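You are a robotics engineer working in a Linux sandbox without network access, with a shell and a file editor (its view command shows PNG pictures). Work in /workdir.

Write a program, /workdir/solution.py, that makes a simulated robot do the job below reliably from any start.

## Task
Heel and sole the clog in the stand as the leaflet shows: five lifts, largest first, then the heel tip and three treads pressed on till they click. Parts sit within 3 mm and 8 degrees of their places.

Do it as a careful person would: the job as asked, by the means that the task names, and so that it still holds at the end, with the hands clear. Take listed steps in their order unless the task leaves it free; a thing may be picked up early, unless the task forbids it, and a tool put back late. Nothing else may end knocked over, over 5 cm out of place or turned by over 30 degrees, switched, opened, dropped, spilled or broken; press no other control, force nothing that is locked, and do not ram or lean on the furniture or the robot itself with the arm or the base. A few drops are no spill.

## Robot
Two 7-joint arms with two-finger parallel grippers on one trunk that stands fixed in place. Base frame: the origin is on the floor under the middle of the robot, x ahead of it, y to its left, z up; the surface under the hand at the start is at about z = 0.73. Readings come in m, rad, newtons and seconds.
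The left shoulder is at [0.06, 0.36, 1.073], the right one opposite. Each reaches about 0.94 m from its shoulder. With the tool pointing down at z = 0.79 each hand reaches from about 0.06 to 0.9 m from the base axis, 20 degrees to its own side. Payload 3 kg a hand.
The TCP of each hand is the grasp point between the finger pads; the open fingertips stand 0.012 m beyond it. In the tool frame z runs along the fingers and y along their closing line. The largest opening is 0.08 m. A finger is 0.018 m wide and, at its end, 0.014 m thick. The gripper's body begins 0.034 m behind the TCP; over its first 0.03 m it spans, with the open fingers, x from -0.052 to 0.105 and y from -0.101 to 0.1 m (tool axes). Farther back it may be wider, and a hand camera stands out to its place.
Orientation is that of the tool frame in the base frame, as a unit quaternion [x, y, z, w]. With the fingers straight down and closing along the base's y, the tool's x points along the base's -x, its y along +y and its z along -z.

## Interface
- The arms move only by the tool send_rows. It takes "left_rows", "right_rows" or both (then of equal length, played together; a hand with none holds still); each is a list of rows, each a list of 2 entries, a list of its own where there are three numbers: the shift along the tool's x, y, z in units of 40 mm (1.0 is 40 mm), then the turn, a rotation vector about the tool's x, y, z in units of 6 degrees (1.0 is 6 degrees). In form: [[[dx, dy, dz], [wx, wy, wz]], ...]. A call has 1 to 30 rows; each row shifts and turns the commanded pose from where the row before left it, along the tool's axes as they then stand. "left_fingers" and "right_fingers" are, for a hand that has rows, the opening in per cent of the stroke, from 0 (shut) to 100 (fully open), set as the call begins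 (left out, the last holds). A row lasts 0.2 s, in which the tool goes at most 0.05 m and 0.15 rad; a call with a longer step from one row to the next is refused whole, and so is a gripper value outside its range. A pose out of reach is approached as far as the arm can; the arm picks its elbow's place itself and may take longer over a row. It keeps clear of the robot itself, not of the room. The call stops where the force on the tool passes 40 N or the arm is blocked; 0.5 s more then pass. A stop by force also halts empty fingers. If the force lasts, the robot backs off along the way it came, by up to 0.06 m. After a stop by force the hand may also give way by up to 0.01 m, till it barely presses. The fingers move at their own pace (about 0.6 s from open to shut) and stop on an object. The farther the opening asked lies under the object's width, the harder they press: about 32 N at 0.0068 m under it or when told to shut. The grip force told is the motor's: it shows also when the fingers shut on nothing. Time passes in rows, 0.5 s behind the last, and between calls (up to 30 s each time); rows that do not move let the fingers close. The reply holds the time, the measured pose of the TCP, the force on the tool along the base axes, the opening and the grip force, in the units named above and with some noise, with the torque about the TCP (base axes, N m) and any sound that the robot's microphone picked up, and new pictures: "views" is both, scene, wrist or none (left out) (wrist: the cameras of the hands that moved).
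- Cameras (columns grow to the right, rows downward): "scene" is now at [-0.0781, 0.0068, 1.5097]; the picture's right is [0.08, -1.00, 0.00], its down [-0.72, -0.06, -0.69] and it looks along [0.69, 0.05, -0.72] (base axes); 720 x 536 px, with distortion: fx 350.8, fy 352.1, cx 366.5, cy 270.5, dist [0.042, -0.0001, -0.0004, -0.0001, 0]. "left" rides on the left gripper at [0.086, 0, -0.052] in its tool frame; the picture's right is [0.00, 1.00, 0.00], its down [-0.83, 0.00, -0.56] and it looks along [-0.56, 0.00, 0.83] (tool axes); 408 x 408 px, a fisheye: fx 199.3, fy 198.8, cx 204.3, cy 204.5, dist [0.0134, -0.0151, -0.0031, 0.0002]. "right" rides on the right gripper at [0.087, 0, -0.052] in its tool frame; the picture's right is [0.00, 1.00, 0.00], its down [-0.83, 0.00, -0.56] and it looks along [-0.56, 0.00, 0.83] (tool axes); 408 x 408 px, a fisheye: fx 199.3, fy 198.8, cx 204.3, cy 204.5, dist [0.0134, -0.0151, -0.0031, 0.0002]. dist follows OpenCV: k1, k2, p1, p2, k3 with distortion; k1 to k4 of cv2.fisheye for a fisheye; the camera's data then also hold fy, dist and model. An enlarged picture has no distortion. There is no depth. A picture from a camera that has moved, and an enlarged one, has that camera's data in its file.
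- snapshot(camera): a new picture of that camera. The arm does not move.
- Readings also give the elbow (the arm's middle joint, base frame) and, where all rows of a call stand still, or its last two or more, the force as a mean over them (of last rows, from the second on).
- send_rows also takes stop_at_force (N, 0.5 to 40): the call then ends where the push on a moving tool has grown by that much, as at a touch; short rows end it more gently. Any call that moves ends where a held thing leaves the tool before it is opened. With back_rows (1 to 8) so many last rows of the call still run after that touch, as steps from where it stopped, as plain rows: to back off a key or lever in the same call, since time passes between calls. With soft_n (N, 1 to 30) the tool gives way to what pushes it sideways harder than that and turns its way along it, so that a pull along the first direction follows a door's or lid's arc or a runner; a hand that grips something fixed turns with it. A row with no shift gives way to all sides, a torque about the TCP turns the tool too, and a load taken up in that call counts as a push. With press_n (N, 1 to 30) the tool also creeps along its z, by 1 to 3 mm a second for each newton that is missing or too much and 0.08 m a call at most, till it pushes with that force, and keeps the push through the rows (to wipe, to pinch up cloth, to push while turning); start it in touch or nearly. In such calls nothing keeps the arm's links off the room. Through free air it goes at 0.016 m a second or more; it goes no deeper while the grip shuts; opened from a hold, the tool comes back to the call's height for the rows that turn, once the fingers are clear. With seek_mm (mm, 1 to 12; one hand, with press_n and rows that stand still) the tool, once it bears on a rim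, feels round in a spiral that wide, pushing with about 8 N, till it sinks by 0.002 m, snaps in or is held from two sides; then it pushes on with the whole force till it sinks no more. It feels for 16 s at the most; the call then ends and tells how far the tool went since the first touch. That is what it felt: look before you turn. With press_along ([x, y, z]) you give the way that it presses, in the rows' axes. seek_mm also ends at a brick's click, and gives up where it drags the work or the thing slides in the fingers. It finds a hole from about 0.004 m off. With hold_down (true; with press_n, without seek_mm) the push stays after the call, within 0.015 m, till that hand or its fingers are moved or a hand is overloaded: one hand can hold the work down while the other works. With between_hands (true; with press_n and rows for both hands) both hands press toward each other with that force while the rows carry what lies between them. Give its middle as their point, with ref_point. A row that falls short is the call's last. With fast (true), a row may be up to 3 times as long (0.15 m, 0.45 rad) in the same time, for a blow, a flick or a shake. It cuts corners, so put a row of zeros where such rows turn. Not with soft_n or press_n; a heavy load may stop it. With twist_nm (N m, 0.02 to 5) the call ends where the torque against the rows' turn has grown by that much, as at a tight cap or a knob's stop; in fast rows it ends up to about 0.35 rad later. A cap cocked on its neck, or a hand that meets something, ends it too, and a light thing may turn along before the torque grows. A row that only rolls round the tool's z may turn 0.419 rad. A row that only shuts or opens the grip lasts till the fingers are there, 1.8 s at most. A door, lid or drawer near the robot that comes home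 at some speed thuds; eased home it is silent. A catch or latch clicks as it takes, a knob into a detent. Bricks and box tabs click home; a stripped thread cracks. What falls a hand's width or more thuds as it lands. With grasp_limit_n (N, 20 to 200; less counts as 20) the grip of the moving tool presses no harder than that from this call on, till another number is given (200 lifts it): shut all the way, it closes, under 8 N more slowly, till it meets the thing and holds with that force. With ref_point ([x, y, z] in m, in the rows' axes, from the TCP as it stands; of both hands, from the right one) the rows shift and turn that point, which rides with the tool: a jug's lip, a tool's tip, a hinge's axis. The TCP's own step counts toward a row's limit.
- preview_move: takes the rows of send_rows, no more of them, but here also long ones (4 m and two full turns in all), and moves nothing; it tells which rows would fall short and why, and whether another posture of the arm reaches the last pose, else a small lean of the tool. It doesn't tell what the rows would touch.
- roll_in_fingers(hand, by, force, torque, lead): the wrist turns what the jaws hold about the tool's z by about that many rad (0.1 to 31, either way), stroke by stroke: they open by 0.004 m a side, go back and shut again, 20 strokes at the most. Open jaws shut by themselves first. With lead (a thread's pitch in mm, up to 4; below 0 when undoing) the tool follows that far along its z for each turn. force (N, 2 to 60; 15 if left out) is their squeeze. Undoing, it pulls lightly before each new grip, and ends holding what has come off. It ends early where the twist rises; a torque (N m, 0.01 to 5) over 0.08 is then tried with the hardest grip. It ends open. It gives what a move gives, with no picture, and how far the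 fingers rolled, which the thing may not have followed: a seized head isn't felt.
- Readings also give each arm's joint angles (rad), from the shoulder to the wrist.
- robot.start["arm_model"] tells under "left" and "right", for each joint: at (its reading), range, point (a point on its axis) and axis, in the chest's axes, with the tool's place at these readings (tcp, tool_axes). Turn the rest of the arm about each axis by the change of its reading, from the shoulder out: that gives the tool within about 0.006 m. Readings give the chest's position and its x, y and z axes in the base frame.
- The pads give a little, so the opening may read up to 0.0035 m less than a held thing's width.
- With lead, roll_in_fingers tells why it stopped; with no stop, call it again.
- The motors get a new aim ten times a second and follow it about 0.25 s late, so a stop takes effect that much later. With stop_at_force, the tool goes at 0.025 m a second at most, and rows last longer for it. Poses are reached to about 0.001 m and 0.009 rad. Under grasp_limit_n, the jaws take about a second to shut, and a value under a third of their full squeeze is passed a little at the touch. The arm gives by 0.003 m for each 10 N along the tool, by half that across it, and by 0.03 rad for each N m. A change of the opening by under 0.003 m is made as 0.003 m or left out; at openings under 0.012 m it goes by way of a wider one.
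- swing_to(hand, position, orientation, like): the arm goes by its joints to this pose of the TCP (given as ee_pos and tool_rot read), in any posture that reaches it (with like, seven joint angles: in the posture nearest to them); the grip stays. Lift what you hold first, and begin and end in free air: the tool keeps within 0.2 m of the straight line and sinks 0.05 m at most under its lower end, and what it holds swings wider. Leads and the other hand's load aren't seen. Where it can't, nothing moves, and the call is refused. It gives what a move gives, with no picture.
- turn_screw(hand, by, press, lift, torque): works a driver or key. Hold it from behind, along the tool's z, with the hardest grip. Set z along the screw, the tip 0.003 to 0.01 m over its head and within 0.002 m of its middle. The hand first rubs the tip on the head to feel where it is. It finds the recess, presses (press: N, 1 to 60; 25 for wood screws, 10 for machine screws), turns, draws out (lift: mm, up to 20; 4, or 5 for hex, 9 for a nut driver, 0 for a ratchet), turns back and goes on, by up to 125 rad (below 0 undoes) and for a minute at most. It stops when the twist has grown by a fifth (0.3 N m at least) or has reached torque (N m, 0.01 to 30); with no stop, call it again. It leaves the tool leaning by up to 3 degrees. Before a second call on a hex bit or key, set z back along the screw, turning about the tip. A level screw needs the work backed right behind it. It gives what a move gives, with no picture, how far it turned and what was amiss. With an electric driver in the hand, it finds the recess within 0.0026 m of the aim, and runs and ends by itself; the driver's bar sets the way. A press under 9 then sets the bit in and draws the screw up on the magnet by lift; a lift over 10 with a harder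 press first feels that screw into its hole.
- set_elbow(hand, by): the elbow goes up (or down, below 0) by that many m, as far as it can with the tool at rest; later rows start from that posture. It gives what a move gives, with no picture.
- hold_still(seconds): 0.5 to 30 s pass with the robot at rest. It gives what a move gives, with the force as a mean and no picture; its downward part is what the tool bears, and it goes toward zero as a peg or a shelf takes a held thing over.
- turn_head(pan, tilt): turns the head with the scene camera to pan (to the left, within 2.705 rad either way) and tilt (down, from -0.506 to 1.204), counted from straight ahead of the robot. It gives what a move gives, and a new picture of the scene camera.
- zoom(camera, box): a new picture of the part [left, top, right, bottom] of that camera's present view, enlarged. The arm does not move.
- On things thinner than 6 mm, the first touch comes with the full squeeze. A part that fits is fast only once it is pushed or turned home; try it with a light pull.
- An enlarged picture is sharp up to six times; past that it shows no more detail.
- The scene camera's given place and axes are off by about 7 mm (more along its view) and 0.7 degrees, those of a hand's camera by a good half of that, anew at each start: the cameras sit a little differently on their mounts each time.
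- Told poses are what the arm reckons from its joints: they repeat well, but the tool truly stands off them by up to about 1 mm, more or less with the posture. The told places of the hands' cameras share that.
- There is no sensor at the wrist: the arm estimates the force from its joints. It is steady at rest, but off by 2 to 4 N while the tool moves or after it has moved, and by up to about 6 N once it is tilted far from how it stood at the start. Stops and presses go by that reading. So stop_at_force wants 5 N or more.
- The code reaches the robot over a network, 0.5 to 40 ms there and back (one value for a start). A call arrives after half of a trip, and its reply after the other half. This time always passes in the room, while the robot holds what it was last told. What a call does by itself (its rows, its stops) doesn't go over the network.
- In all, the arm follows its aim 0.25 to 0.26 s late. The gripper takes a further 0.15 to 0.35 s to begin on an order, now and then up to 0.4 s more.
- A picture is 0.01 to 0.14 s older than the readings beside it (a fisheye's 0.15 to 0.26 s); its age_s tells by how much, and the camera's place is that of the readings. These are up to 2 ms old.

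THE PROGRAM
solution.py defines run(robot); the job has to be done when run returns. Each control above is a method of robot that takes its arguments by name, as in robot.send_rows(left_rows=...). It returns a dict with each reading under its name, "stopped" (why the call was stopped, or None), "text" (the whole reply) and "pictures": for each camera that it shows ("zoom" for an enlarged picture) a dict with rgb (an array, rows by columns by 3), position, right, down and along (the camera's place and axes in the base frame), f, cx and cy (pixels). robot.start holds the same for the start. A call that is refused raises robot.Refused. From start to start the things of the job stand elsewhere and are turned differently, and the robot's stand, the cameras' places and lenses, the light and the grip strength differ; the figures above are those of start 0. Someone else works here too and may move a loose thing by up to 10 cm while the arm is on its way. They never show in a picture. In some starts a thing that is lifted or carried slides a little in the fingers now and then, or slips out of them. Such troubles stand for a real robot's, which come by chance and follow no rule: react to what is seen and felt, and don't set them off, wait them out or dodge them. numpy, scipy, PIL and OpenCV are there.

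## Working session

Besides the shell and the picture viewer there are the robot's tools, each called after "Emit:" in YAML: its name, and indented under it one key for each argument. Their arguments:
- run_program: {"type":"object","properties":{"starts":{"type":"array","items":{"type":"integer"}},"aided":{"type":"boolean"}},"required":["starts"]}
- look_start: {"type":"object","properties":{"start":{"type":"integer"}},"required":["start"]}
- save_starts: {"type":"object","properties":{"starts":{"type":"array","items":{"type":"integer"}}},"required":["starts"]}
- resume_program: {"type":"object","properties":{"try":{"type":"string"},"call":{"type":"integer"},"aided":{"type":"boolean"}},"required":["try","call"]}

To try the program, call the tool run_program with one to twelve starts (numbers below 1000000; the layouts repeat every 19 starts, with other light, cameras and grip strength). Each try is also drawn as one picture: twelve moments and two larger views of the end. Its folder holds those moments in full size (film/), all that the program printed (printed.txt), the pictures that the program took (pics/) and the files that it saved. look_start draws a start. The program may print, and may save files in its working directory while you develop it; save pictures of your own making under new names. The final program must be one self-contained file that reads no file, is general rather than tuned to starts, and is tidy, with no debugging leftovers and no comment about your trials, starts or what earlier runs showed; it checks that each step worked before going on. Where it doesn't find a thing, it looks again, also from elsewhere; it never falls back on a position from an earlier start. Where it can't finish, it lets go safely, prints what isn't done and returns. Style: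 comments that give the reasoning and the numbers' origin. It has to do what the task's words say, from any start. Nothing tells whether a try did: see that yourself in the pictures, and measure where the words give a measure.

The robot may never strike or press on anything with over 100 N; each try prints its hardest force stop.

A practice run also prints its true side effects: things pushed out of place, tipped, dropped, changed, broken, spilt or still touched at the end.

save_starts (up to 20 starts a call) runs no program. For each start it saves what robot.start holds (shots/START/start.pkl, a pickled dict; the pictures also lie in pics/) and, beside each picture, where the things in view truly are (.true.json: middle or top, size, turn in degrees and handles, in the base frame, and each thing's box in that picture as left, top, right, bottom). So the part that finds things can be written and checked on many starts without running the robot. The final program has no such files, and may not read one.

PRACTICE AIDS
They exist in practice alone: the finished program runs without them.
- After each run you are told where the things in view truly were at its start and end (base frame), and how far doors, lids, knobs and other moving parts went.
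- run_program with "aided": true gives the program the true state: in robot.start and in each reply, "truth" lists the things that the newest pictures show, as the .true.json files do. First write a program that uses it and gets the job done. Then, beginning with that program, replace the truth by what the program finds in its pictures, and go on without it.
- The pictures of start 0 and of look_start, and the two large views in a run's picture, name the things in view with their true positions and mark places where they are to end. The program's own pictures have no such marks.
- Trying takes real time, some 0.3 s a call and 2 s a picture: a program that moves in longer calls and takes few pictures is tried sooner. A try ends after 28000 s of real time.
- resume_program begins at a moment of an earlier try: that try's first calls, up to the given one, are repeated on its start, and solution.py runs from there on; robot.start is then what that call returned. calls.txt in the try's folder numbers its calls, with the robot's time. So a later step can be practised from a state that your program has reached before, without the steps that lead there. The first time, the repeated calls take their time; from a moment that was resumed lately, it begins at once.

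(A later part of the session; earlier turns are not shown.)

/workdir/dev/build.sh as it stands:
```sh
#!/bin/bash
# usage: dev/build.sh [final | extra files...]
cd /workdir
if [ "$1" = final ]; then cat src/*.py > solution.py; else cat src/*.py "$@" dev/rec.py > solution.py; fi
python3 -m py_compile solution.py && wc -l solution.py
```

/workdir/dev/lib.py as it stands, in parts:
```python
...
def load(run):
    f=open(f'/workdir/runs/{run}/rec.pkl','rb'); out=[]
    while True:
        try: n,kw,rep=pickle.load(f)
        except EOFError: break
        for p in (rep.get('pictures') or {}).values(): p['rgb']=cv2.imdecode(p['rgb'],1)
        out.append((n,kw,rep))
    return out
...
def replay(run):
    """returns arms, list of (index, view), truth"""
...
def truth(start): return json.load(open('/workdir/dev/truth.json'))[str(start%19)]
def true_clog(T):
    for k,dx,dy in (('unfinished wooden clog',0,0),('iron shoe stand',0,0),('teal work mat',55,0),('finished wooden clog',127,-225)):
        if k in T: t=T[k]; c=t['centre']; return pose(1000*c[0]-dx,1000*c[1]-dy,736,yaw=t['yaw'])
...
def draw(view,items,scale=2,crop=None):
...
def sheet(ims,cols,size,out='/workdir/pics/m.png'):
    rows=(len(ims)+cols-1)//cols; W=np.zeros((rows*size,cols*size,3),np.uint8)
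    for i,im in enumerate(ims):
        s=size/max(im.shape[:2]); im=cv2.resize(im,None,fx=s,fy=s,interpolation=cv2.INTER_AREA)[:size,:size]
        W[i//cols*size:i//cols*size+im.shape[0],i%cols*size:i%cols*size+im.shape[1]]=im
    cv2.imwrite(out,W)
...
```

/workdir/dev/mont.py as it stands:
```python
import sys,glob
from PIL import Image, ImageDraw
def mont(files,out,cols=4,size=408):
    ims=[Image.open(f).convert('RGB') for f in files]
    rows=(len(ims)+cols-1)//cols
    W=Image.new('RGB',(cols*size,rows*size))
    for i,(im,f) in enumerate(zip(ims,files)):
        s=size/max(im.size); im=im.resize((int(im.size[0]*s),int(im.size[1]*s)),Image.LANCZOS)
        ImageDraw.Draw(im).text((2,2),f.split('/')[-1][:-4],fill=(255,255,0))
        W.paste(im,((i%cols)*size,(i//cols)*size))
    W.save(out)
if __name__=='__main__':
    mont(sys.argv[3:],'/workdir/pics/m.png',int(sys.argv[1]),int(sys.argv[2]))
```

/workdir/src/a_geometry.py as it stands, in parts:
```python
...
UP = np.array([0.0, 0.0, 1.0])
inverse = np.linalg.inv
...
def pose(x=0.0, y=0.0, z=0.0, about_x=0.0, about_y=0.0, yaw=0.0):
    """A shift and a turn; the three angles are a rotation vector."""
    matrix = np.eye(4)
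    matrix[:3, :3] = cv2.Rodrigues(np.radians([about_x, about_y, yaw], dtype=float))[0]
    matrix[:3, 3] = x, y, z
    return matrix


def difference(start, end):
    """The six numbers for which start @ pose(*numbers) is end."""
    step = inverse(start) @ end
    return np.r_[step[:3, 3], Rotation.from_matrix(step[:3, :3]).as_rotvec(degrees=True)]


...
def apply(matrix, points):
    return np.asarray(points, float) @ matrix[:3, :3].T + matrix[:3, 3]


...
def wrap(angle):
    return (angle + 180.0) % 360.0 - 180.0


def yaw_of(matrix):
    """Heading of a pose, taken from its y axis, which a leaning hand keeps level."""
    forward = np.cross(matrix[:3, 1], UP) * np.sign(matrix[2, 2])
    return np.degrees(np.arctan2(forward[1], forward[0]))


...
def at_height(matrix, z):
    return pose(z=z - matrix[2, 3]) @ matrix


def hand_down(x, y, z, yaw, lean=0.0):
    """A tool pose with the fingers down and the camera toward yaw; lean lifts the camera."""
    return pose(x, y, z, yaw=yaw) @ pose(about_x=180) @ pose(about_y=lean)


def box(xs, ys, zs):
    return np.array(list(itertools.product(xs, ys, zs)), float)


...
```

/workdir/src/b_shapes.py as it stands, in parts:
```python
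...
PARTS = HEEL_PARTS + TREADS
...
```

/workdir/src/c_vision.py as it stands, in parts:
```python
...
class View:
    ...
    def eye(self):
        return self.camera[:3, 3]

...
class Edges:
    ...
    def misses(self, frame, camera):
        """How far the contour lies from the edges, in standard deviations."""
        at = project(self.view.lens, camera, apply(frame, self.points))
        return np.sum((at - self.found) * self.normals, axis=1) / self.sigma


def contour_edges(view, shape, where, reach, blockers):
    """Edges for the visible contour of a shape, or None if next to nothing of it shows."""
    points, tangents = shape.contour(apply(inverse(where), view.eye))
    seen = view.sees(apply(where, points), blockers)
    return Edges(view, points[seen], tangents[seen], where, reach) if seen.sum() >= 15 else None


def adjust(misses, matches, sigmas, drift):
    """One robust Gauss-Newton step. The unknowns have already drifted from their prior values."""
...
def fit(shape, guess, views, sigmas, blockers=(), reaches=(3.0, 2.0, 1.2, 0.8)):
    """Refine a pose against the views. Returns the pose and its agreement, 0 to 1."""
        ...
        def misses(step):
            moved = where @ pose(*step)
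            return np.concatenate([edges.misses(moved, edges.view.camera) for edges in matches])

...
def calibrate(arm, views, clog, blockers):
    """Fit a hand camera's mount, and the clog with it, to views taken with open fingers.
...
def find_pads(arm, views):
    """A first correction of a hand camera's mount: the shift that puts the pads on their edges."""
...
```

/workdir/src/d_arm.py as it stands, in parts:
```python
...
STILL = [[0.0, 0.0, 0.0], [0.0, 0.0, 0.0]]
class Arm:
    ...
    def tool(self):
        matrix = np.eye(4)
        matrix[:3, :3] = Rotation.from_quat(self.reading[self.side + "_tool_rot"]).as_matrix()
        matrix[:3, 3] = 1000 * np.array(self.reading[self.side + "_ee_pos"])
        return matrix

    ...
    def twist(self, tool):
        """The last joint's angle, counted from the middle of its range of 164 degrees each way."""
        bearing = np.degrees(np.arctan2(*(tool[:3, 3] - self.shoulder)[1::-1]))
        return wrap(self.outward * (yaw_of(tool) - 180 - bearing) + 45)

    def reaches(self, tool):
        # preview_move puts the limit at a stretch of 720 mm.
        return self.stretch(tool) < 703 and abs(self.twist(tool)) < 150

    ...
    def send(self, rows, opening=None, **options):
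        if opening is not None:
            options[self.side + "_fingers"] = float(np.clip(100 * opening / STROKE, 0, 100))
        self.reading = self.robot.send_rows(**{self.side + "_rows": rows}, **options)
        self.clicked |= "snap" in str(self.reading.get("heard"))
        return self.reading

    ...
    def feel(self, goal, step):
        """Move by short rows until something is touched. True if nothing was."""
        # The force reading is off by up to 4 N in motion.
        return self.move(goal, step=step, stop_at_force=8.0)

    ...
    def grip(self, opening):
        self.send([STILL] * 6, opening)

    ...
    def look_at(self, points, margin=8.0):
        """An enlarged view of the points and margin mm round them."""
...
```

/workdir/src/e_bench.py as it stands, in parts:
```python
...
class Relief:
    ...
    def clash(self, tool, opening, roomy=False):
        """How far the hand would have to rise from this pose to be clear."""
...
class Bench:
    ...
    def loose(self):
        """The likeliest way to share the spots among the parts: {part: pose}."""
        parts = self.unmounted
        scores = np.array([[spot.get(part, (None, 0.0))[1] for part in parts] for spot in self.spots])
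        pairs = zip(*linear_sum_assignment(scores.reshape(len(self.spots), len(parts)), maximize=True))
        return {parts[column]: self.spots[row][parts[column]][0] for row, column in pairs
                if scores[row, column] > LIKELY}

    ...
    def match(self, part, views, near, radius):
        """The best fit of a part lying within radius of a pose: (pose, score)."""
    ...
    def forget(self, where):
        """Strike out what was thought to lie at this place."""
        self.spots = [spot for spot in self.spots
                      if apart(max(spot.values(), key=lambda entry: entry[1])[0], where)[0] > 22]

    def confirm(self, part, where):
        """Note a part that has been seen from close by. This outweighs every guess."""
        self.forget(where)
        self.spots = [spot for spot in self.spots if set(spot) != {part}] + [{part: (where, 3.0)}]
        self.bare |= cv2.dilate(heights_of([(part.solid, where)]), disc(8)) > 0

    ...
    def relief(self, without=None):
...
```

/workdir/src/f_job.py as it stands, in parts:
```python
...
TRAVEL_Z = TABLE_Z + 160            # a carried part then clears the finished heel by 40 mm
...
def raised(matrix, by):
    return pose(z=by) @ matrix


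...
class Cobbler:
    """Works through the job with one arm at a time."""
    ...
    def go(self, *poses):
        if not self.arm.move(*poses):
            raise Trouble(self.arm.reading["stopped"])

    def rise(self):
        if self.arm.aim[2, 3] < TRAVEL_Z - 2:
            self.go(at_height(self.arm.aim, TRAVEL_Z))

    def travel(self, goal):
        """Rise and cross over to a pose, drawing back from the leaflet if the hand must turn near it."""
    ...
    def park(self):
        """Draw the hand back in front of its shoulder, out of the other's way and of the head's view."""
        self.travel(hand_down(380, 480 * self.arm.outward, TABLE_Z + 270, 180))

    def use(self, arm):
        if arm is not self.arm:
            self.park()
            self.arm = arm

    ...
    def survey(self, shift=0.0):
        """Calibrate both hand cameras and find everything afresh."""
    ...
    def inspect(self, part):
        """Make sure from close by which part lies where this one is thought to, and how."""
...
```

```bash
cd /workdir && cat runs/013_start9/printed.txt | head -70; ls runs/013_start9 | head -80
```

```text
[29] inspect largest lift {'largest lift': 1.0, 'large lift': 0.52, 'heel tip': 0.26, 'front tread': 0.31}
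[30] plan largest lift ('left', 'yaw', 180, 'tilt', 0, 69, ([ 8. ,  0. , 14.1]))
[34] last largest lift (([-0.01,  0.77,  0.48,  0.22,  0.12, -0.01]), 1.0)
[40] grip largest lift (([-0.59,  0.96,  0.19, -0.08, -0.15,  0.34]), 0.9, 57.0)
[42] grip largest lift (([ 0.34,  0.09, -0.87,  0.11, -2.02,  0.01]), 0.99, 57.0)
[43] posts largest lift (([ 0.35,  0.76, -0.62,  0.13, -0.16,  0.28]), 0.86)
[45] grip largest lift (([ 0.02, -0.  , -0.02, -0.04, -0.06, -0.01]), 0.99, 57.0)
[51] down largest lift (([ -0.01,   0.09, -11.8 ,  -0.14,   0.07,  -0.23]), False, [0.1, 1.0, -1.2])
[54] seat largest lift (([ 0.75,  0.42,  0.35, -0.23,  0.42, -0.05]), [0.86, 0.85, 0.85])
[56] inspect large lift {'large lift': 0.99, 'medium lift': 0.53, 'small lift': 0.26, 'heel tip': 0.27, 'ball tread': 0.31, 'front tread': 0.36}
[57] plan large lift ('left', 'yaw', 180, 'tilt', 0, 65, ([ 8.,  0., 14.]))
[62] last large lift (([ 0.84,  0.43, -0.33, -0.03, -0.13,  0.01]), 1.0)
[68] grip large lift (([-0.12,  0.51,  0.22,  0.39, -0.26,  0.21]), 1.0, 53.1)
[70] grip large lift (([ 0.4 ,  0.03, -1.58, -0.08, -3.52, -0.13]), 0.83, 53.1)
[71] posts large lift (([ 0.34,  0.08, -0.05,  0.04, -0.04,  0.04]), 0.89)
[73] grip large lift (([ 0.04,  0.01, -0.05, -0.02, -0.13, -0.05]), 0.97, 53.1)
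[79] down large lift (([-0.01, -0.75, -0.93, -0.22, -0.24, -0.29]), False, [1.5, 0.2, 1.2])
[82] seat large lift (([ 0.47, -0.53,  0.27,  0.14, -0.03,  0.34]), [0.86, 0.86, 0.86])
[84] inspect medium lift {'medium lift': 1.0, 'small lift': 0.57, 'smallest lift': 0.29, 'heel tip': 0.33, 'ball tread': 0.3}
[85] plan medium lift ('left', 'yaw', 90, 'tilt', 0, 62, ([ 0.5,  0. , 14. ]))
[90] last medium lift (([ 0.87, -1.14,  0.31, -0.39,  0.11, -0.04]), 0.54)
[96] grip medium lift (([ 0.06, -0.05, -0.08, -0.14, -0.09, -0.03]), 0.87, 50.4)
[99] grip medium lift (([-0.  ,  0.11,  0.11, -0.07, -0.05,  0.13]), 0.69, 50.4)
[100] posts medium lift (([ 0.39, -1.02,  0.24, -0.01,  0.02,  0.04]), 0.89)
[102] grip medium lift (([-0.02,  0.04, -0.03,  0.23,  0.06, -0.01]), 0.76, 50.4)
[108] down medium lift (([-0.08,  0.24, -0.37, -0.18,  0.05,  0.24]), False, [-0.3, -0.2, 0.0])
[111] seat medium lift (([ 0.66, -0.27, -0.07, -0.05, -0.25, -0.26]), [0.7, 0.7, 0.09])
[113] inspect small lift {'small lift': 1.0, 'smallest lift': 0.44, 'heel tip': 0.3}
[114] plan small lift ('left', 'yaw', 180, 'tilt', 10, 53, ([ 8. , -0. , 15.4]))
[119] last small lift (([ 0.4 ,  0.97, -0.28,  0.07,  0.08,  0.01]), 1.0)
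[125] grip small lift (([-0.29, -0.07, -0.15, -0.  , -0.07,  0.2 ]), 0.95, 45.0)
[127] grip small lift (([-0.05,  0.01,  0.07, -0.16,  0.15, -0.18]), 0.97, 45.0)
[128] posts small lift (([-0.12,  0.58, -0.13,  0.01, -0.02,  0.15]), 0.93)
[130] grip small lift (([-0.09,  0.  ,  0.01,  0.  , -0.08,  0.11]), 0.97, 45.0)
[133] down small lift (([-0.24,  0.06, -0.56,  0.1 ,  0.09,  0.19]), False, [0.6, -0.6, 0.7])
[136] seat small lift (([ 0.13, -0.07,  0.51, -0.03,  0.09, -0.52]), [0.87, 0.87, 0.34])
[138] inspect smallest lift {'smallest lift': 1.0, 'heel tip': 0.45, 'toe plate': 0.28}
[139] plan smallest lift ('left', 'yaw', 90, 'tilt', 0, 58, ([ 2.5, -0. , 14. ]))
[144] last smallest lift (([ 0.52, -0.41,  0.07, -0.14,  0.21,  0.03]), 0.98)
[150] grip smallest lift (([ 0.55, -0.19,  0.22,  0.03, -0.05,  0.  ]), 0.94, 46.2)
[153] grip smallest lift (([ 0.01, -0.09, -0.01, -0.38,  0.03, -0.1 ]), 0.61, 46.2)
[154] posts smallest lift (([ 0.39, -0.7 , -0.05, -0.03, -0.02, -0.17]), 0.92)
[156] grip smallest lift (([ 0.01,  0.12,  0.03,  0.36, -0.11,  0.22]), 0.8, 46.2)
[160] down smallest lift (([-0.1 ,  0.23, -0.09, -0.09,  0.04, -0.13]), False, [1.7, 0.4, 1.2])
[163] seat smallest lift (([ 0.36, -0.1 ,  0.2 ,  0.12, -0.01, -0.26]), [0.91, 0.91, 0.03])
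[165] inspect heel tip {'heel tip': 0.99}
[166] plan heel tip ('left', 'yaw', 80, 'tilt', 0, 54, ([ 4.5,  0.1, 14. ]))
[170] last heel tip (([-0.1 ,  0.65, -0.17, -0.25,  0.19, -0.14]), 0.88)
[176] grip heel tip (([ 0.08, -3.28, -2.08, -2.73,  0.1 , -0.61]), 0.77, 43.8)
[178] grip heel tip (([  0.14,  -3.53,  -0.08,  -0.11,   0.7 , -11.72]), 0.63, 42.3)
[179] posts heel tip (([ 0.1 , -0.53,  0.08,  0.01,  0.02, -0.1 ]), 0.76)
[181] grip heel tip (([ -1.39,   9.32,  -1.76, -13.36,  -0.07,   1.09]), 0.69, 43.8)
[181] setdown heel tip (([410.  ,  50.  , 731.03]), 0, 0.0)
   [186] send_rows: stopped=stopped in row 10 (left hand): the force on the tool changed by as much as was asked; the commanded pose now l heard=None
[190] inspect heel tip {'heel tip': 1.0, 'toe plate': 0.25}
[191] plan heel tip ('left', 'yaw', 180, 'tilt', 0, 49, ([ 8.,  0., 14.]))
[195] last heel tip (([-0.2 ,  1.41, -0.07, -0.02, -0.32, -0.07]), 1.0)
[201] grip heel tip (([ 3.19,  0.98, -2.06,  0.95, -2.64,  1.14]), 1.0, 35.4)
   [202] send_rows: stopped=stopped in row 6 (left hand): the held thing left the tool; the commanded pose is now the measured one heard=thud
heel tip: stopped in row 6 (left hand): the held thing left the tool; the commanded pose is now the measured one
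[206] inspect heel tip {'heel tip': 0.42, 'toe plate': 0.28, 'ball tread': 0.44, 'front tread': 0.48}
heel tip: it is no longer where it was seen
[216] inspect heel tip {'heel tip': 0.44, 'toe plate': 0.3, 'ball tread': 0.43, 'front tread': 0.43}
heel tip: it is no longer where it was seen
[226] inspect heel tip {'heel tip': 0.45, 'toe plate': 0.31, 'ball tread': 0.45, 'front tread': 0.49}
heel tip: it is no longer where it was seen
[236] inspect heel tip {'heel tip': 0.45, 'toe plate': 0.3, 'ball tread': 0.44, 'front tread': 0.48}
heel tip: it is no longer where it was seen
[246] inspect heel tip {'heel tip': 0.46, 'toe plate': 0.31, 'ball tread': 0.46, 'front tread': 0.49}
heel tip: it is no longer where it was seen
calls.txt
d029_inspect.jpg
d034_last.jpg
d040_grip.jpg
d042_grip.jpg
d043_posts.jpg
d045_grip.jpg
d054_seat.jpg
d056_inspect.jpg
d062_last.jpg
d068_grip.jpg
d070_grip.jpg
d071_posts.jpg
d073_grip.jpg
d082_seat.jpg
d084_inspect.jpg
d090_last.jpg
d096_grip.jpg
d099_grip.jpg
d100_posts.jpg
d102_grip.jpg
d111_seat.jpg
d113_inspect.jpg
d119_last.jpg
d125_grip.jpg
d127_grip.jpg
d128_posts.jpg
d130_grip.jpg
d136_seat.jpg
d138_inspect.jpg
d144_last.jpg
d150_grip.jpg
d153_grip.jpg
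d154_posts.jpg
d156_grip.jpg
d163_seat.jpg
d165_inspect.jpg
d170_last.jpg
d176_grip.jpg
d178_grip.jpg
d179_posts.jpg
d181_grip.jpg
d190_inspect.jpg
d195_last.jpg
d201_grip.jpg
d206_inspect.jpg
d216_inspect.jpg
d226_inspect.jpg
d236_inspect.jpg
d246_inspect.jpg
d256_inspect.jpg
d266_inspect.jpg
d276_inspect.jpg
film
film.png
pics
printed.txt
rec.pkl
solution.py
```

View /workdir/runs/013_start9/film.png

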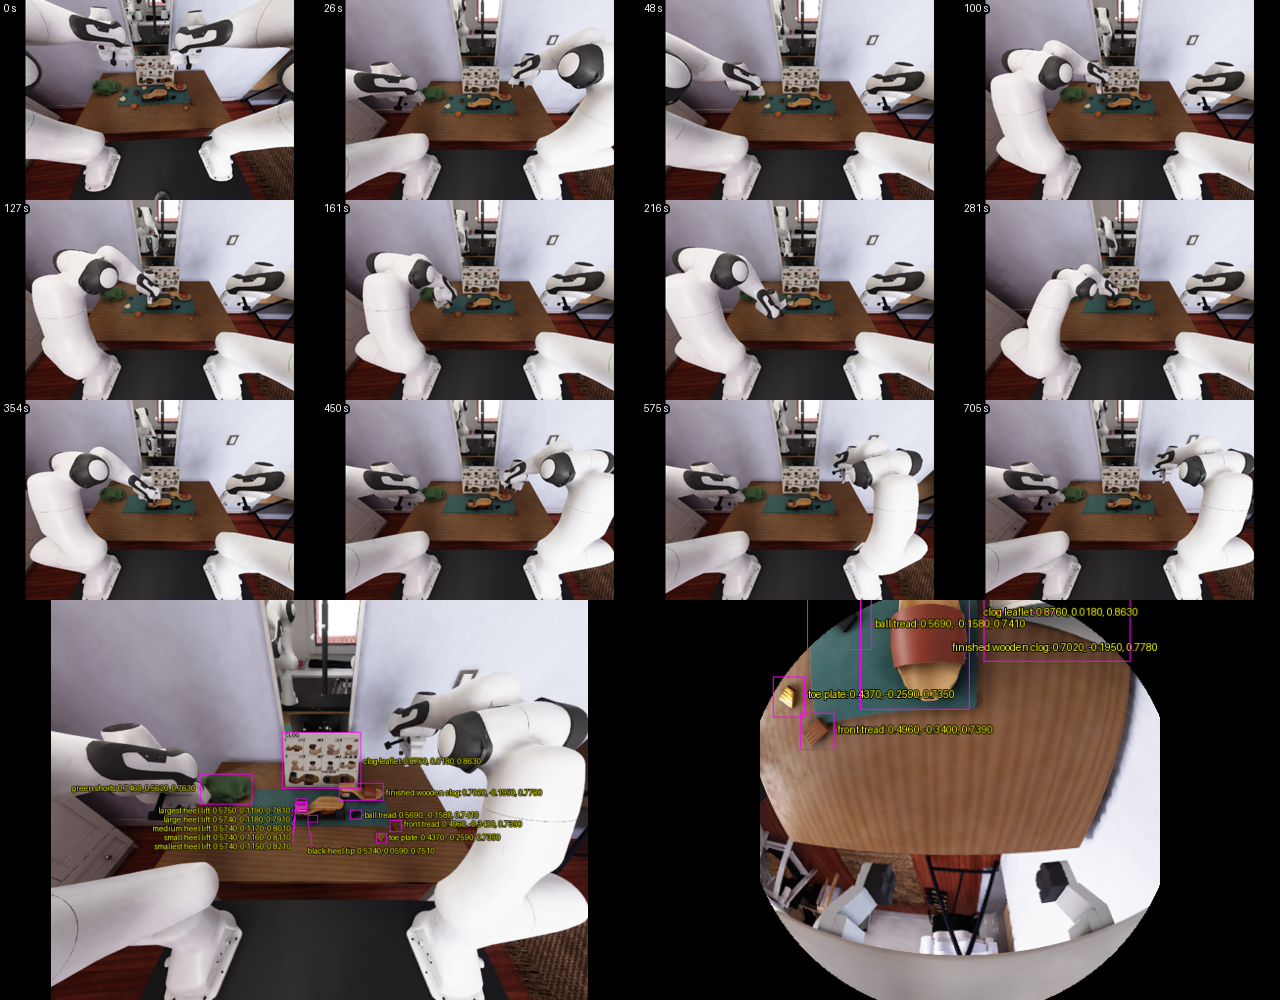

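```bash
cd /workdir && R=runs/013_start9; python3 dev/mont.py 4 400 $R/d170_last.jpg $R/d176_grip.jpg $R/d178_grip.jpg $R/d181_grip.jpg $R/d195_last.jpg $R/d201_grip.jpg $R/d206_inspect.jpg $R/d163_seat.jpg $R/d090_last.jpg $R/d099_grip.jpg $R/d153_grip.jpg $R/d154_posts.jpg; sed -n 170,206p $R/calls.txt | cut -c1-200
```

```text
170 371.1 s zoom
171 373.0 s send_rows
172 375.8 s send_rows
173 377.9 s send_rows
174 379.5 s send_rows
175 381.4 s send_rows
176 381.5 s zoom
177 384.5 s send_rows
178 384.5 s zoom
179 384.8 s zoom
180 386.8 s send_rows
181 386.8 s zoom
182 388.5 s send_rows
183 391.5 s send_rows
184 398.0 s send_rows
185 398.8 s send_rows
186 401.3 s send_rows
187 403.4 s send_rows
188 405.6 s send_rows
189 408.6 s send_rows
190 408.6 s zoom
191 409.0 s preview_move
192 411.2 s send_rows
193 417.1 s send_rows
194 423.5 s send_rows
195 423.5 s zoom
196 425.5 s send_rows
197 428.5 s send_rows
198 430.6 s send_rows
199 432.1 s send_rows
200 434.3 s send_rows
201 434.3 s zoom
202 435.9 s send_rows
203 438.1 s send_rows
204 443.5 s send_rows
205 450.1 s send_rows
206 450.1 s zoom
```

View /workdir/pics/m.png

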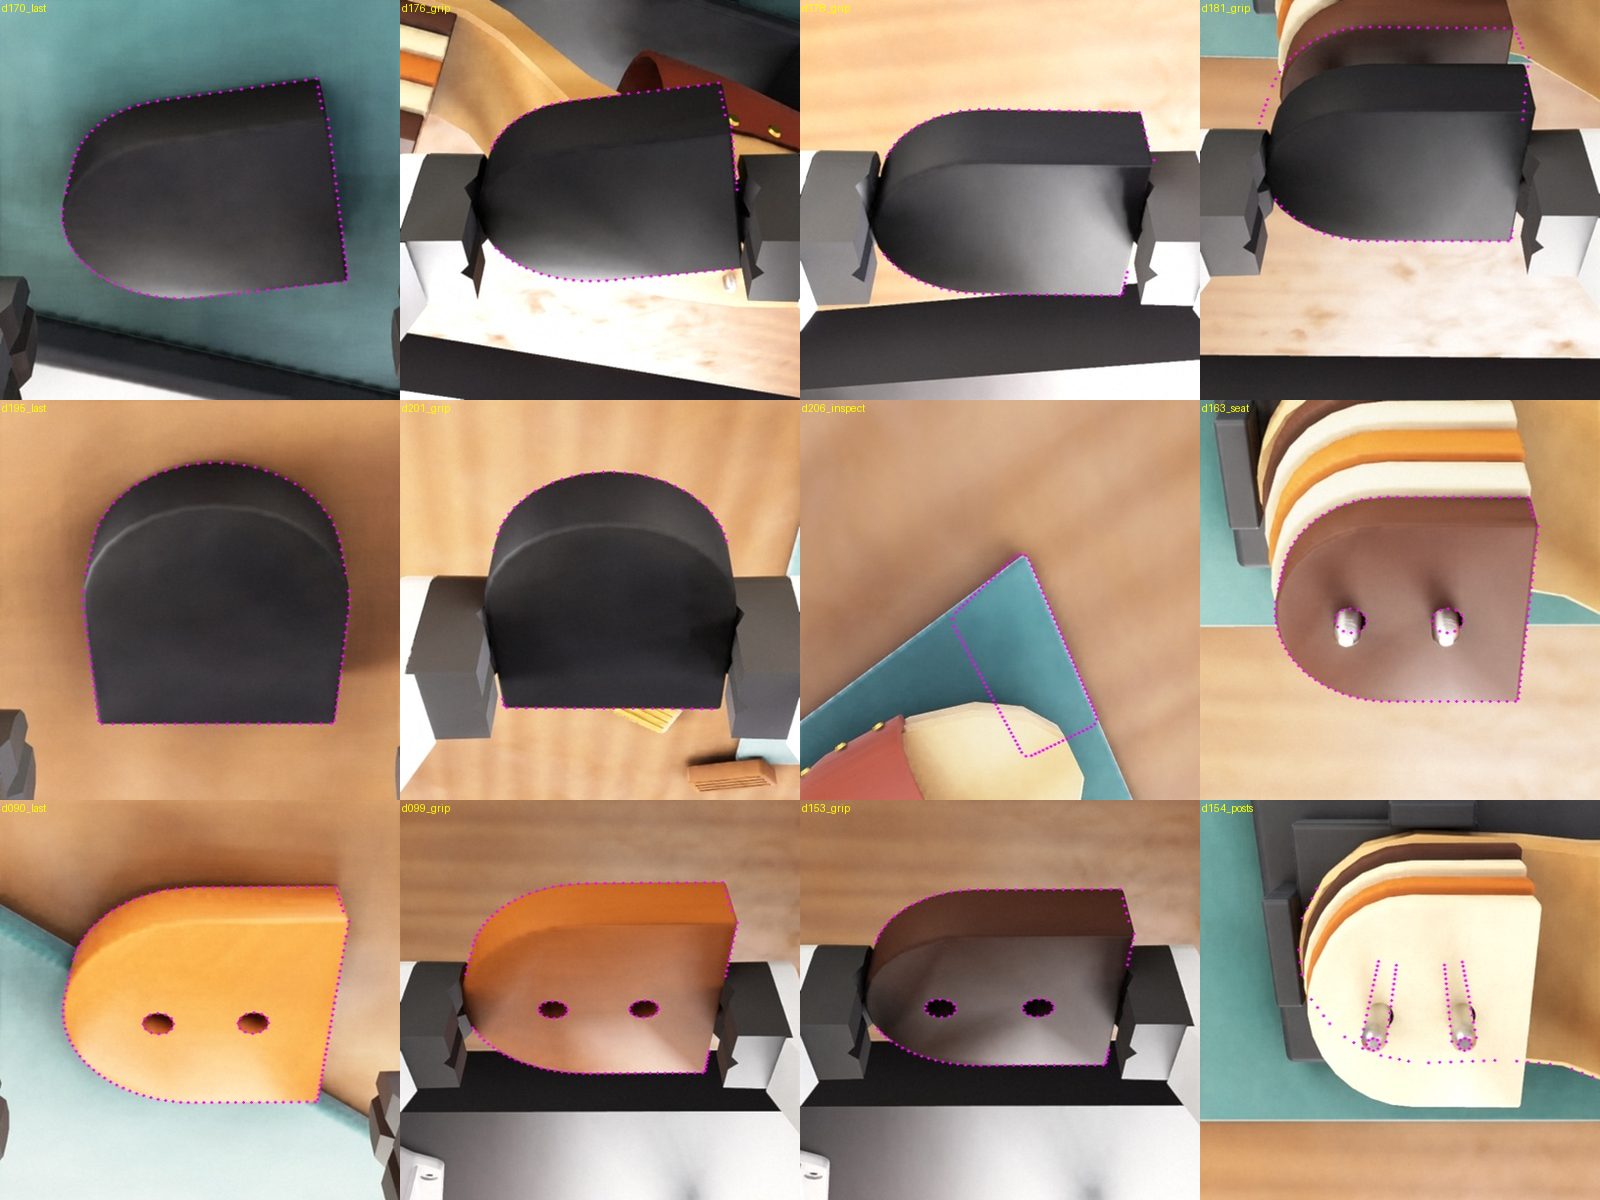

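```bash
cd /workdir && cat > dev/log.py <<'E'
import sys; sys.path.insert(0,'/workdir/dev')
from lib import *
calls=load(sys.argv[1]); a,b=int(sys.argv[2]),int(sys.argv[3])
for i in range(a,min(b+1,len(calls))):
    n,kw,r=calls[i]
    side='left' if 'left_rows' in kw else 'right' if 'right_rows' in kw else None
    if side and 'time' in r:
        o={k:v for k,v in kw.items() if 'rows' not in k}
        print(i,r['time'],side,len(kw[side+'_rows']),o,np.round(1000*np.array(r[side+'_ee_pos']),1),'w',round(1000*r[side+'_grip_width'],1),'g',r[side+'_grasp_force'],'F',r[side+'_ft_force'],(r.get('stopped') or '')[:60],r.get('heard') or '')
    else:
        t=r.get('truth')
        print(i,n,kw.get('camera',''), [(x['name'],np.round(1000*np.array(x.get('centre',x.get('middle',[0]))),1).tolist(),x.get('yaw')) for x in t if len(sys.argv)>4 and sys.argv[4] in x['name']] if isinstance(t,list) else '')
E
python3 dev/log.py 013_start9 30 52 largest; python3 dev/log.py 013_start9 168 204 tip
```

```text
30 preview_move  [('largest heel lift', [660.0, 223.0, 741.0], -82.0)]
31 95.4 left 6 {'left_fingers': 86.12500000000001} [580.8 221.8 889.4] w 69.0 g 0.0 F [1.5, 0.6, 0.7]  
32 100.2 left 21 {} [661.5 213.2 889.9] w 69.0 g 0.0 F [2.0, 1.1, 0.4]  
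33 106.4 left 28 {'stop_at_force': 8.0} [661.7 212.3 772.2] w 69.0 g 0.1 F [1.9, 0.9, -0.6]  
34 zoom left [('largest heel lift', [660.0, 223.0, 741.0], -82.0)]
35 108.2 left 6 {'stop_at_force': 8.0} [662.6 212.2 764.7] w 69.0 g 0.1 F [-0.2, 0.3, 1.4]  
36 111.1 left 12 {'stop_at_force': 8.0} [662.7 213.3 750.6] w 69.0 g 0.1 F [1.0, -0.2, 0.5]  
37 113.3 left 6 {'left_fingers': 0.0} [662.8 213.3 750.2] w 57.0 g 37.7 F [-0.2, 1.3, -0.3]  
38 114.8 left 5 {} [662.3 213.7 769.8] w 57.0 g 38.3 F [2.0, 0.5, -1.1]  
39 116.8 left 7 {} [661.7 213.1 889.4] w 57.0 g 37.8 F [0.7, 0.1, -0.8]  
40 zoom left [('largest heel lift', [659.0, 224.0, 880.0], -81.0)]
41 119.8 left 12 {} [576.2  64.2 889.8] w 57.0 g 37.5 F [-0.1, 0.3, -0.6]  
42 zoom left [('largest heel lift', [575.0, 75.0, 880.0], -90.0)]
43 zoom left [('largest heel lift', [575.0, 75.0, 880.0], -90.0)]
44 122.0 left 7 {} [575.6 109.3 854.3] w 57.0 g 38.1 F [0.6, 0.5, 0.2]  
45 zoom left [('largest heel lift', [575.0, 120.0, 845.0], -90.0)]
46 123.6 left 5 {} [575.7 109.3 849.2] w 57.0 g 37.5 F [1.6, 0.4, 0.1]  
47 125.2 left 5 {} [576.8 109.3 849.3] w 57.0 g 38.1 F [1.5, -0.9, -0.5]  
48 126.7 left 5 {} [576.  108.2 849. ] w 57.0 g 37.4 F [0.4, -0.6, -1.4]  
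49 128.2 left 5 {} [575.7 109.5 848.9] w 57.0 g 38.1 F [-0.5, 0.4, -0.2]  
50 131.2 left 12 {'stop_at_force': 8.0} [575.6 108.8 840.5] w 57.0 g 37.9 F [1.3, -0.1, -1.5]  
51 135.1 left 17 {'stop_at_force': 8.0} [576.2 108.6 802.5] w 57.0 g 38.0 F [0.1, 1.0, -1.2]  
52 137.1 left 6 {'left_fingers': 83.75} [576.2 108.5 802.5] w 67.2 g 0.1 F [0.1, 0.9, -1.0]  
168 364.9 left 10 {} [666.7  54.7 889.7] w 53.1 g 0.2 F [-0.2, -0.7, 0.1]  
169 371.0 left 28 {'stop_at_force': 8.0} [667.1  54.3 772.4] w 53.1 g 0.0 F [1.4, -0.4, -1.1]  
170 zoom left [('black heel tip', [666.0, 56.0, 741.0], -59.0)]
171 373.0 left 7 {'stop_at_force': 8.0} [667.3  54.8 764.3] w 53.1 g 0.0 F [-0.1, -0.2, 0.3]  
172 375.8 left 11 {'stop_at_force': 8.0} [667.  55. 750.] w 53.1 g 0.1 F [1.6, 1.3, 1.8]  
173 377.9 left 6 {'left_fingers': 0.0} [667.   55.1 749.7] w 43.8 g 37.8 F [1.0, 0.4, -0.3]  
174 379.5 left 5 {} [667.   54.5 769.9] w 43.8 g 37.6 F [0.2, 1.9, -0.1]  
175 381.4 left 7 {} [667.6  54.7 889.3] w 43.8 g 37.8 F [0.1, -0.1, -0.8]  
176 zoom left [('black heel tip', [667.0, 55.0, 881.0], -59.0)]
177 384.5 left 12 {} [532.8 120.  890.2] w 42.3 g 37.6 F [-0.1, 1.0, 0.4]  
178 zoom left [('black heel tip', [529.0, 121.0, 882.0], -101.0)]
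179 zoom left [('black heel tip', [529.0, 121.0, 881.0], -101.0)]
180 386.8 left 7 {} [581.  114.5 856. ] w 43.8 g 37.7 F [-0.6, 1.1, 0.2]  
181 zoom left [('black heel tip', [580.0, 114.0, 844.0], -88.0)]
182 388.5 left 5 {} [581.1 114.3 890. ] w 43.8 g 37.7 F [0.6, 1.5, -1.2]  
183 391.5 left 12 {} [403.   45.9 889.6] w 43.8 g 37.9 F [1.1, 0.4, 1.2]  
184 398.0 left 30 {'stop_at_force': 8.0} [402.9  46.3 760. ] w 43.8 g 38.3 F [-0.2, 0.6, 0.5]  
185 398.8 left 1 {'stop_at_force': 8.0} [403.   46.3 760.1] w 43.8 g 38.3 F [-0.1, 0.6, 0.4]  
186 401.3 left 13 {'stop_at_force': 8.0} [402.6  46.  751.5] w 43.8 g 38.1 F [-0.3, 0.8, 0.6] stopped in row 10 (left hand): the force on the tool changed 
187 403.4 left 6 {'left_fingers': 67.25} [402.7  46.  751.5] w 54.0 g 0.1 F [0.3, 0.0, -1.3]  
188 405.6 left 8 {} [403.   46.2 889.7] w 54.0 g 0.0 F [0.7, -0.8, 0.3]  
189 408.6 left 12 {} [341.   89.4 889.9] w 54.0 g 0.1 F [0.7, 1.7, -0.3]  
190 zoom left [('black heel tip', [406.0, 46.0, 735.0], -88.0)]
191 preview_move  [('black heel tip', [406.0, 46.0, 735.0], -88.0)]
192 411.2 left 6 {'left_fingers': 61.125000000000014} [340.9  89.4 889.9] w 48.9 g 0.0 F [0.7, 1.7, -0.3]  
193 417.1 left 27 {} [406.1  41.8 889.9] w 48.9 g 0.1 F [-0.6, 0.5, 0.1]  
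194 423.5 left 29 {'stop_at_force': 8.0} [406.5  41.4 767.6] w 48.9 g 0.1 F [0.5, -0.2, -0.1]  
195 zoom left [('black heel tip', [406.0, 46.0, 735.0], -88.0)]
196 425.5 left 7 {'stop_at_force': 8.0} [407.8  41.7 759.1] w 48.9 g 0.1 F [2.0, 0.3, 0.3]  
197 428.5 left 12 {'stop_at_force': 8.0} [407.6  41.4 744.6] w 48.9 g 0.0 F [2.0, -0.7, 0.0]  
198 430.6 left 6 {'left_fingers': 0.0} [407.6  41.4 744.6] w 35.4 g 38.2 F [1.9, -0.7, 0.3]  
199 432.1 left 5 {} [407.4  41.4 764.5] w 35.4 g 37.7 F [-0.4, 1.9, -0.4]  
200 434.3 left 8 {} [407.5  41.9 890.7] w 35.4 g 37.8 F [-0.5, -0.5, 0.4]  
201 zoom left [('black heel tip', [407.0, 47.0, 882.0], -88.0)]
202 435.9 left 12 {} [528.6  59.6 890.3] w 6.6 g 0.1 F [0.4, 1.0, -0.4] stopped in row 6 (left hand): the held thing left the tool;  thud
203 438.1 left 6 {'left_fingers': 37.5} [528.4  59.5 890.5] w 30.0 g 0.0 F [0.1, 0.5, -0.1]  
204 443.5 left 24 {} [380.  480.  999.3] w 30.0 g 0.1 F [1.9, -0.7, 0.0]  
```

```bash
cd /workdir && cat >> dev/lib.py <<'E'
def recal(run,start,upto=29):
    arms,views,calls=replay(run); T=truth(start); c=true_clog(T)
    for side in ('left','right','left'):
        a=arms[side]; vs=[v for v in views[3:] if v.cam==side and v.i<upto and v.kind!='zoom']
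        if np.allclose(a.mount,a.told_mount): find_pads(a,vs)
        c,ag=calibrate(a,vs,c,())
    return arms,{v.i:v for v in views},calls,c
E
cat > dev/t7.py <<'E'
import sys; sys.path.insert(0,'/workdir/dev')
from lib import *
arms,V,calls,c=recal('013_start9',9)
tip=PARTS[5]
def sfit(part,guess,view,sig):
    # pose + scale along tool axes about the part's middle
    where=guess; S=np.zeros(3)
    def full(w,S):
        m=apply(w,part.middle+5*UP); R=view.tool[:3,:3]; M=np.eye(4); M[:3,:3]=R@np.diag(1+S/100)@R.T; M[:3,3]=m-M[:3,:3]@m
        return M@w
    for reach in (3,2,1.2,.8,.6,.6):
        e=contour_edges(view,part,full(where,S),reach,())
        def mis(st): return e.misses(full(where@pose(*st[:6]),S+st[6:]),view.camera)
        st=adjust(mis,[e],np.array(sig),np.r_[difference(guess,where),S]); where=where@pose(*st[:6]); S=S+st[6:]
    r=e.misses(full(where,S),view.camera)
    return where,S,np.sqrt(np.mean(r[abs(r)<3]**2)),full(where,S)
ims=[]
for last,closed,seen,g in ((195,198,(201,),pose(406,46,730,yaw=-88)),(170,173,(176,),pose(666,56,736,yaw=-59))):
    w,sc=fit(tip,g@pose(*-tip.middle),[V[last]],(3,3,.5,1,1,5)); print('lying',w[:3,3],sc, sfit(tip,w,V[last],[3,3,.3,1,1,5,5,5,5])[1:3])
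    a=arms['left']; a.reading=calls[closed][2]; grip=inverse(w)@a.tool
    for i in seen:
        v=V[i]; guess=v.tool@inverse(grip)
        for sig in ([3,3,3,4,4,6,.01,.01,.01],[3,3,3,4,4,6,.01,9,.01],[3,3,.3,4,4,6,.01,9,.01],[3,3,.3,1,1,6,9,9,9],[3,3,3,4,4,6,9,9,9]):
            ww,S,rms,F=sfit(tip,guess,v,sig); print(i,v.opening,sig,difference(guess,ww),S,round(rms,2))
        ims.append(draw(v,[(tip,sfit(tip,guess,v,[3,3,.3,4,4,6,.01,9,.01])[3],(255,0,255))],1))
sheet(ims,2,700)
E
python3 dev/t7.py
```

```text
lying [406.68  49.38 730.45] 0.9987398600951454 (array([ 0.2 ,  0.09, -0.36]), np.float64(0.23760721131583992))
201 35.4 [3, 3, 3, 4, 4, 6, 0.01, 0.01, 0.01] [ 3.18  0.98 -2.04  0.94 -2.6   1.1 ] [ 0. -0.  0.] 0.19
201 35.4 [3, 3, 3, 4, 4, 6, 0.01, 9, 0.01] [ 0.89  0.97 -0.2   0.72 -0.79  0.72] [-0.   -2.76 -0.  ] 0.21
201 35.4 [3, 3, 0.3, 4, 4, 6, 0.01, 9, 0.01] [ 0.64  0.97 -0.01  0.69 -0.6   0.66] [-0.   -3.06 -0.  ] 0.21
201 35.4 [3, 3, 0.3, 1, 1, 6, 9, 9, 9] [ 0.77  0.96  0.    0.51 -0.1   0.4 ] [ 1.88 -3.01 -2.3 ] 0.21
201 35.4 [3, 3, 3, 4, 4, 6, 9, 9, 9] [ 0.68  0.97 -0.05  0.74 -1.07  0.72] [-0.04 -2.99 -2.46] 0.19
lying [664.86  59.16 736.5 ] 0.9627817262631369 (array([ 0.29,  0.12, -1.11]), np.float64(0.26599188853741895))
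176 43.8 [3, 3, 3, 4, 4, 6, 0.01, 0.01, 0.01] [ 0.17 -3.04 -1.86 -2.46 -0.18 -0.13] [ 0. -0.  0.] 0.46
176 43.8 [3, 3, 3, 4, 4, 6, 0.01, 9, 0.01] [ 0.64  0.37  0.39 -0.1   0.14 -1.61] [ 0.   -5.37 -0.  ] 0.72
176 43.8 [3, 3, 0.3, 4, 4, 6, 0.01, 9, 0.01] [ 0.53 -0.16  0.02 -0.5   0.24 -1.7 ] [ 0.   -4.78 -0.  ] 0.73
176 43.8 [3, 3, 0.3, 1, 1, 6, 9, 9, 9] [ 0.43 -0.42 -0.01  0.22  0.07 -1.56] [ 4.48 -4.41 -6.94] 0.66
176 43.8 [3, 3, 3, 4, 4, 6, 9, 9, 9] [ 0.44 -0.44  0.    1.38 -0.16 -1.39] [ 6.35 -4.49 -5.83] 0.61
```

```bash
cd /workdir && cat > dev/t8.py <<'E'
import sys; sys.path.insert(0,'/workdir/dev')
from lib import *
for r in ('004_start0','005_start0','006_start0','007_start0','008_start0','010_start0'):
    print(r,len(glob.glob(f'/workdir/runs/{r}/pics/*.png')), glob.glob(f'/workdir/runs/{r}/*.pkl'))
E
python3 dev/t8.py; cat dev/e6.py; ls runs/010_start0/pics | head -70 | tr '\n' ' '
```

```text
004_start0 17 []
005_start0 19 []
006_start0 26 []
007_start0 52 ['/workdir/runs/007_start0/geo.pkl']
008_start0 14 []
010_start0 19 ['/workdir/runs/010_start0/rec.pkl']
def find_mat(view):
    xs, ys = np.arange(250, 1000, 4.0), np.arange(-750, 750, 4.0)
    points = plane_grid(np.eye(4), xs, ys, TABLE_Z + MAT_THICK)
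    lab = sample(cv2.GaussianBlur(view.lab, (0, 0), 1.0), view.project(points).reshape(len(xs), len(ys), 2))
    teal = (lab[..., 1] < -2.5) & (lab[..., 2] < 8) & view.sees(points).reshape(lab.shape[:2])
    teal = cv2.morphologyEx(teal.astype(np.uint8), cv2.MORPH_OPEN, np.ones((4, 4)))
    teal = cv2.morphologyEx(teal, cv2.MORPH_CLOSE, np.ones((15, 15)))
    count, labels, stats, _ = cv2.connectedComponentsWithStats(teal)
    cells = points[labels.ravel() == 1 + stats[1:, cv2.CC_STAT_AREA].argmax(), :2]
    return cv2.minAreaRect(cells.astype(np.float32))
def run(robot):
    arms=[Arm(robot,'left'),Arm(robot,'right')]
    rect=find_mat(View(robot.start['pictures']['scene'])); print(rect)
    x,y=rect[0]
    def go(a,t): 
        ok=a.move(*a.turning_path(a.aim,t)); print(a.side,ok,np.round(t[:3,3]),round(a.twist(t)),round(a.stretch(t)),a.reading[a.side+'_joint angles'][-1]) if not ok else 0
    for a in arms: go(a,hand_down(380,480*a.outward,1000,180))
    for a in arms:
        o=a.outward
        go(a,hand_down(x-20,y+o*60,1060,180)); a.look()
        for dx,dy,yaw in((-100,110,180),(-100,330,180),(-10,330,0),(-10,110,0)):
            go(a,hand_down(x+dx,y+o*dy,900,yaw)); a.look()
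        c=pose(x-55,y,736,yaw=-90)
        for cx,yaw,back in ((-87,90,-40),(-87,180,-20),(62,180,-20),(62,270,-40)):
            p=apply(c,[cx,0,150]); t=hand_down(*p,yaw)@pose(x=back)
            if a.stretch(t)>700 or abs(a.twist(t))>150: continue
            go(a,t); a.look_at(apply(c,box((cx-45,cx+45),(-40,40),(40 if cx<0 else 90,96))),0)
        go(a,hand_down(380,480*o,1000,180))
    if 0<1:
        a=arms[0]
        for x in range(780,880,10):
            t=hand_down(x,360,750,180); print(x,round(a.stretch(t)),a.can_reach([t]),end='; ')
000_left.json 000_left.png 000_right.json 000_right.png 000_scene.json 000_scene.png 005_left.json 005_left.png 007_left.json 007_left.png 010_left.json 010_left.png 013_left.json 013_left.png 015_left.json 015_left.png 018_zoom.json 018_zoom.png 020_zoom.json 020_zoom.png 022_zoom.json 022_zoom.png 026_right.json 026_right.png 029_right.json 029_right.png 031_right.json 031_right.png 034_right.json 034_right.png 036_right.json 036_right.png 039_zoom.json 039_zoom.png 041_zoom.json 041_zoom.png 043_zoom.json 043_zoom.png 
```

```bash
cd /workdir && cat > dev/e8.py <<'E'

def run(robot):
    k=Cobbler(robot); L,R=k.arms
    k.park(); k.arm=R; k.park()
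    # the right camera looks at the left hand from the side
    eye=hand_down(480,-190,930,270,-45)
    k.travel(eye)
    k.arm=L
    for yaw in (180,270,0,90):
        t=hand_down(480,130,880,yaw)
        print(yaw,L.twist(t))
        k.travel(t); R.reading=L.reading
        R.look_at(apply(t,box((-110,110),(-110,110),(12,-200))),0)
    k.park(); k.arm=R; k.park()
    k.survey()
    b=k.bench; print(b.clog,b.sample)
    # side views of the stand and the finished clog
    k.use(R)
    for tgt,hs in ((apply(b.clog,[80,0,45]),((0,-40,215),(90,-30,190))),(apply(b.sample,[40,0,45]),((0,-30,200),(90,-35,200))),(apply(b.sample,[-70,0,45]),((0,-30,200),))):
        for head,lean,dist in hs:
            d=np.array([np.cos(np.radians(head)),np.sin(np.radians(head)),0])
            t=hand_down(*(tgt-d*(dist-80))[:2],860,head+180,lean)
            ok=R.reaches(t) and b.relief().clash(t,80,True)==0
            print(head,lean,ok)
            if ok:
                k.travel(at_height(t,900)); k.go(t); R.look_at(tgt+box((-60,60),(-60,60),(-45,45)),0)
    k.park(); k.use(L)
    for tgt,hs in ((apply(b.clog,[-80,0,45]),((0,-40,215),(270,-30,190))),):
        for head,lean,dist in hs:
            d=np.array([np.cos(np.radians(head)),np.sin(np.radians(head)),0])
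            t=hand_down(*(tgt-d*(dist-80))[:2],860,head+180,lean)
            ok=L.reaches(t) and b.relief().clash(t,80,True)==0
            print(head,lean,ok)
            if ok:
                k.travel(at_height(t,900)); k.go(t); L.look_at(tgt+box((-60,60),(-60,60),(-45,45)),0)
    _pickle.dump((L.mount,R.mount,b.clog,b.sample),open('geo.pkl','wb'))
    # drag test: one finger on top of a part
    for part,force in ((PARTS[0],6),(PARTS[5],6),(PARTS[7],6),(PARTS[6],10),(PARTS[8],6)):
        k.inspect(part); a=k.arm; w=b.loose[part]; c=apply(w,part.centroid+part.height*UP)
        rel=b.relief(without=part); ok=False
        for yaw in range(0,360,15):
            t=hand_down(*c[:2],c[2]+12,yaw)@pose(y=-47)
            if a.reaches(t) and rel.clash(t,80,True)==0 and rel.clash(t@pose(y=-30),80,True)==0: ok=True; break
        if not ok: continue
        a.grip(80); k.travel(at_height(t,TRAVEL_Z)); a.feel(raised(t,6),5); a.feel(raised(t,-4),1)
        print('touch',a.tool[2,3]-t[2,3],a.reading[a.side+'_ft_force'])
        r=a.send([[[0,-2/40,0],[0,0,0]]]*15+[STILL]*2,press_n=force); a.aim=a.tool
        print('dragged',difference(t,a.tool).round(1),a.reading[a.side+'_ft_force'],r['text'][-200:])
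        k.rise(); v=a.look_at(apply(w,box((-60,60),(-60,60),(5,))),0); n,sc=b.match(part,[v],w,40)
        print(part.name,'moved',(n-w)[:3,3].round(1),'hand',(t@pose(y=-30)-t)[:3,3].round(1),'turn',wrap(yaw_of(n)-yaw_of(w)),sc); b.forget(w); b.confirm(part,n)
    k.park()
E
dev/build.sh dev/e8.py
```

```text
1538 solution.py
```

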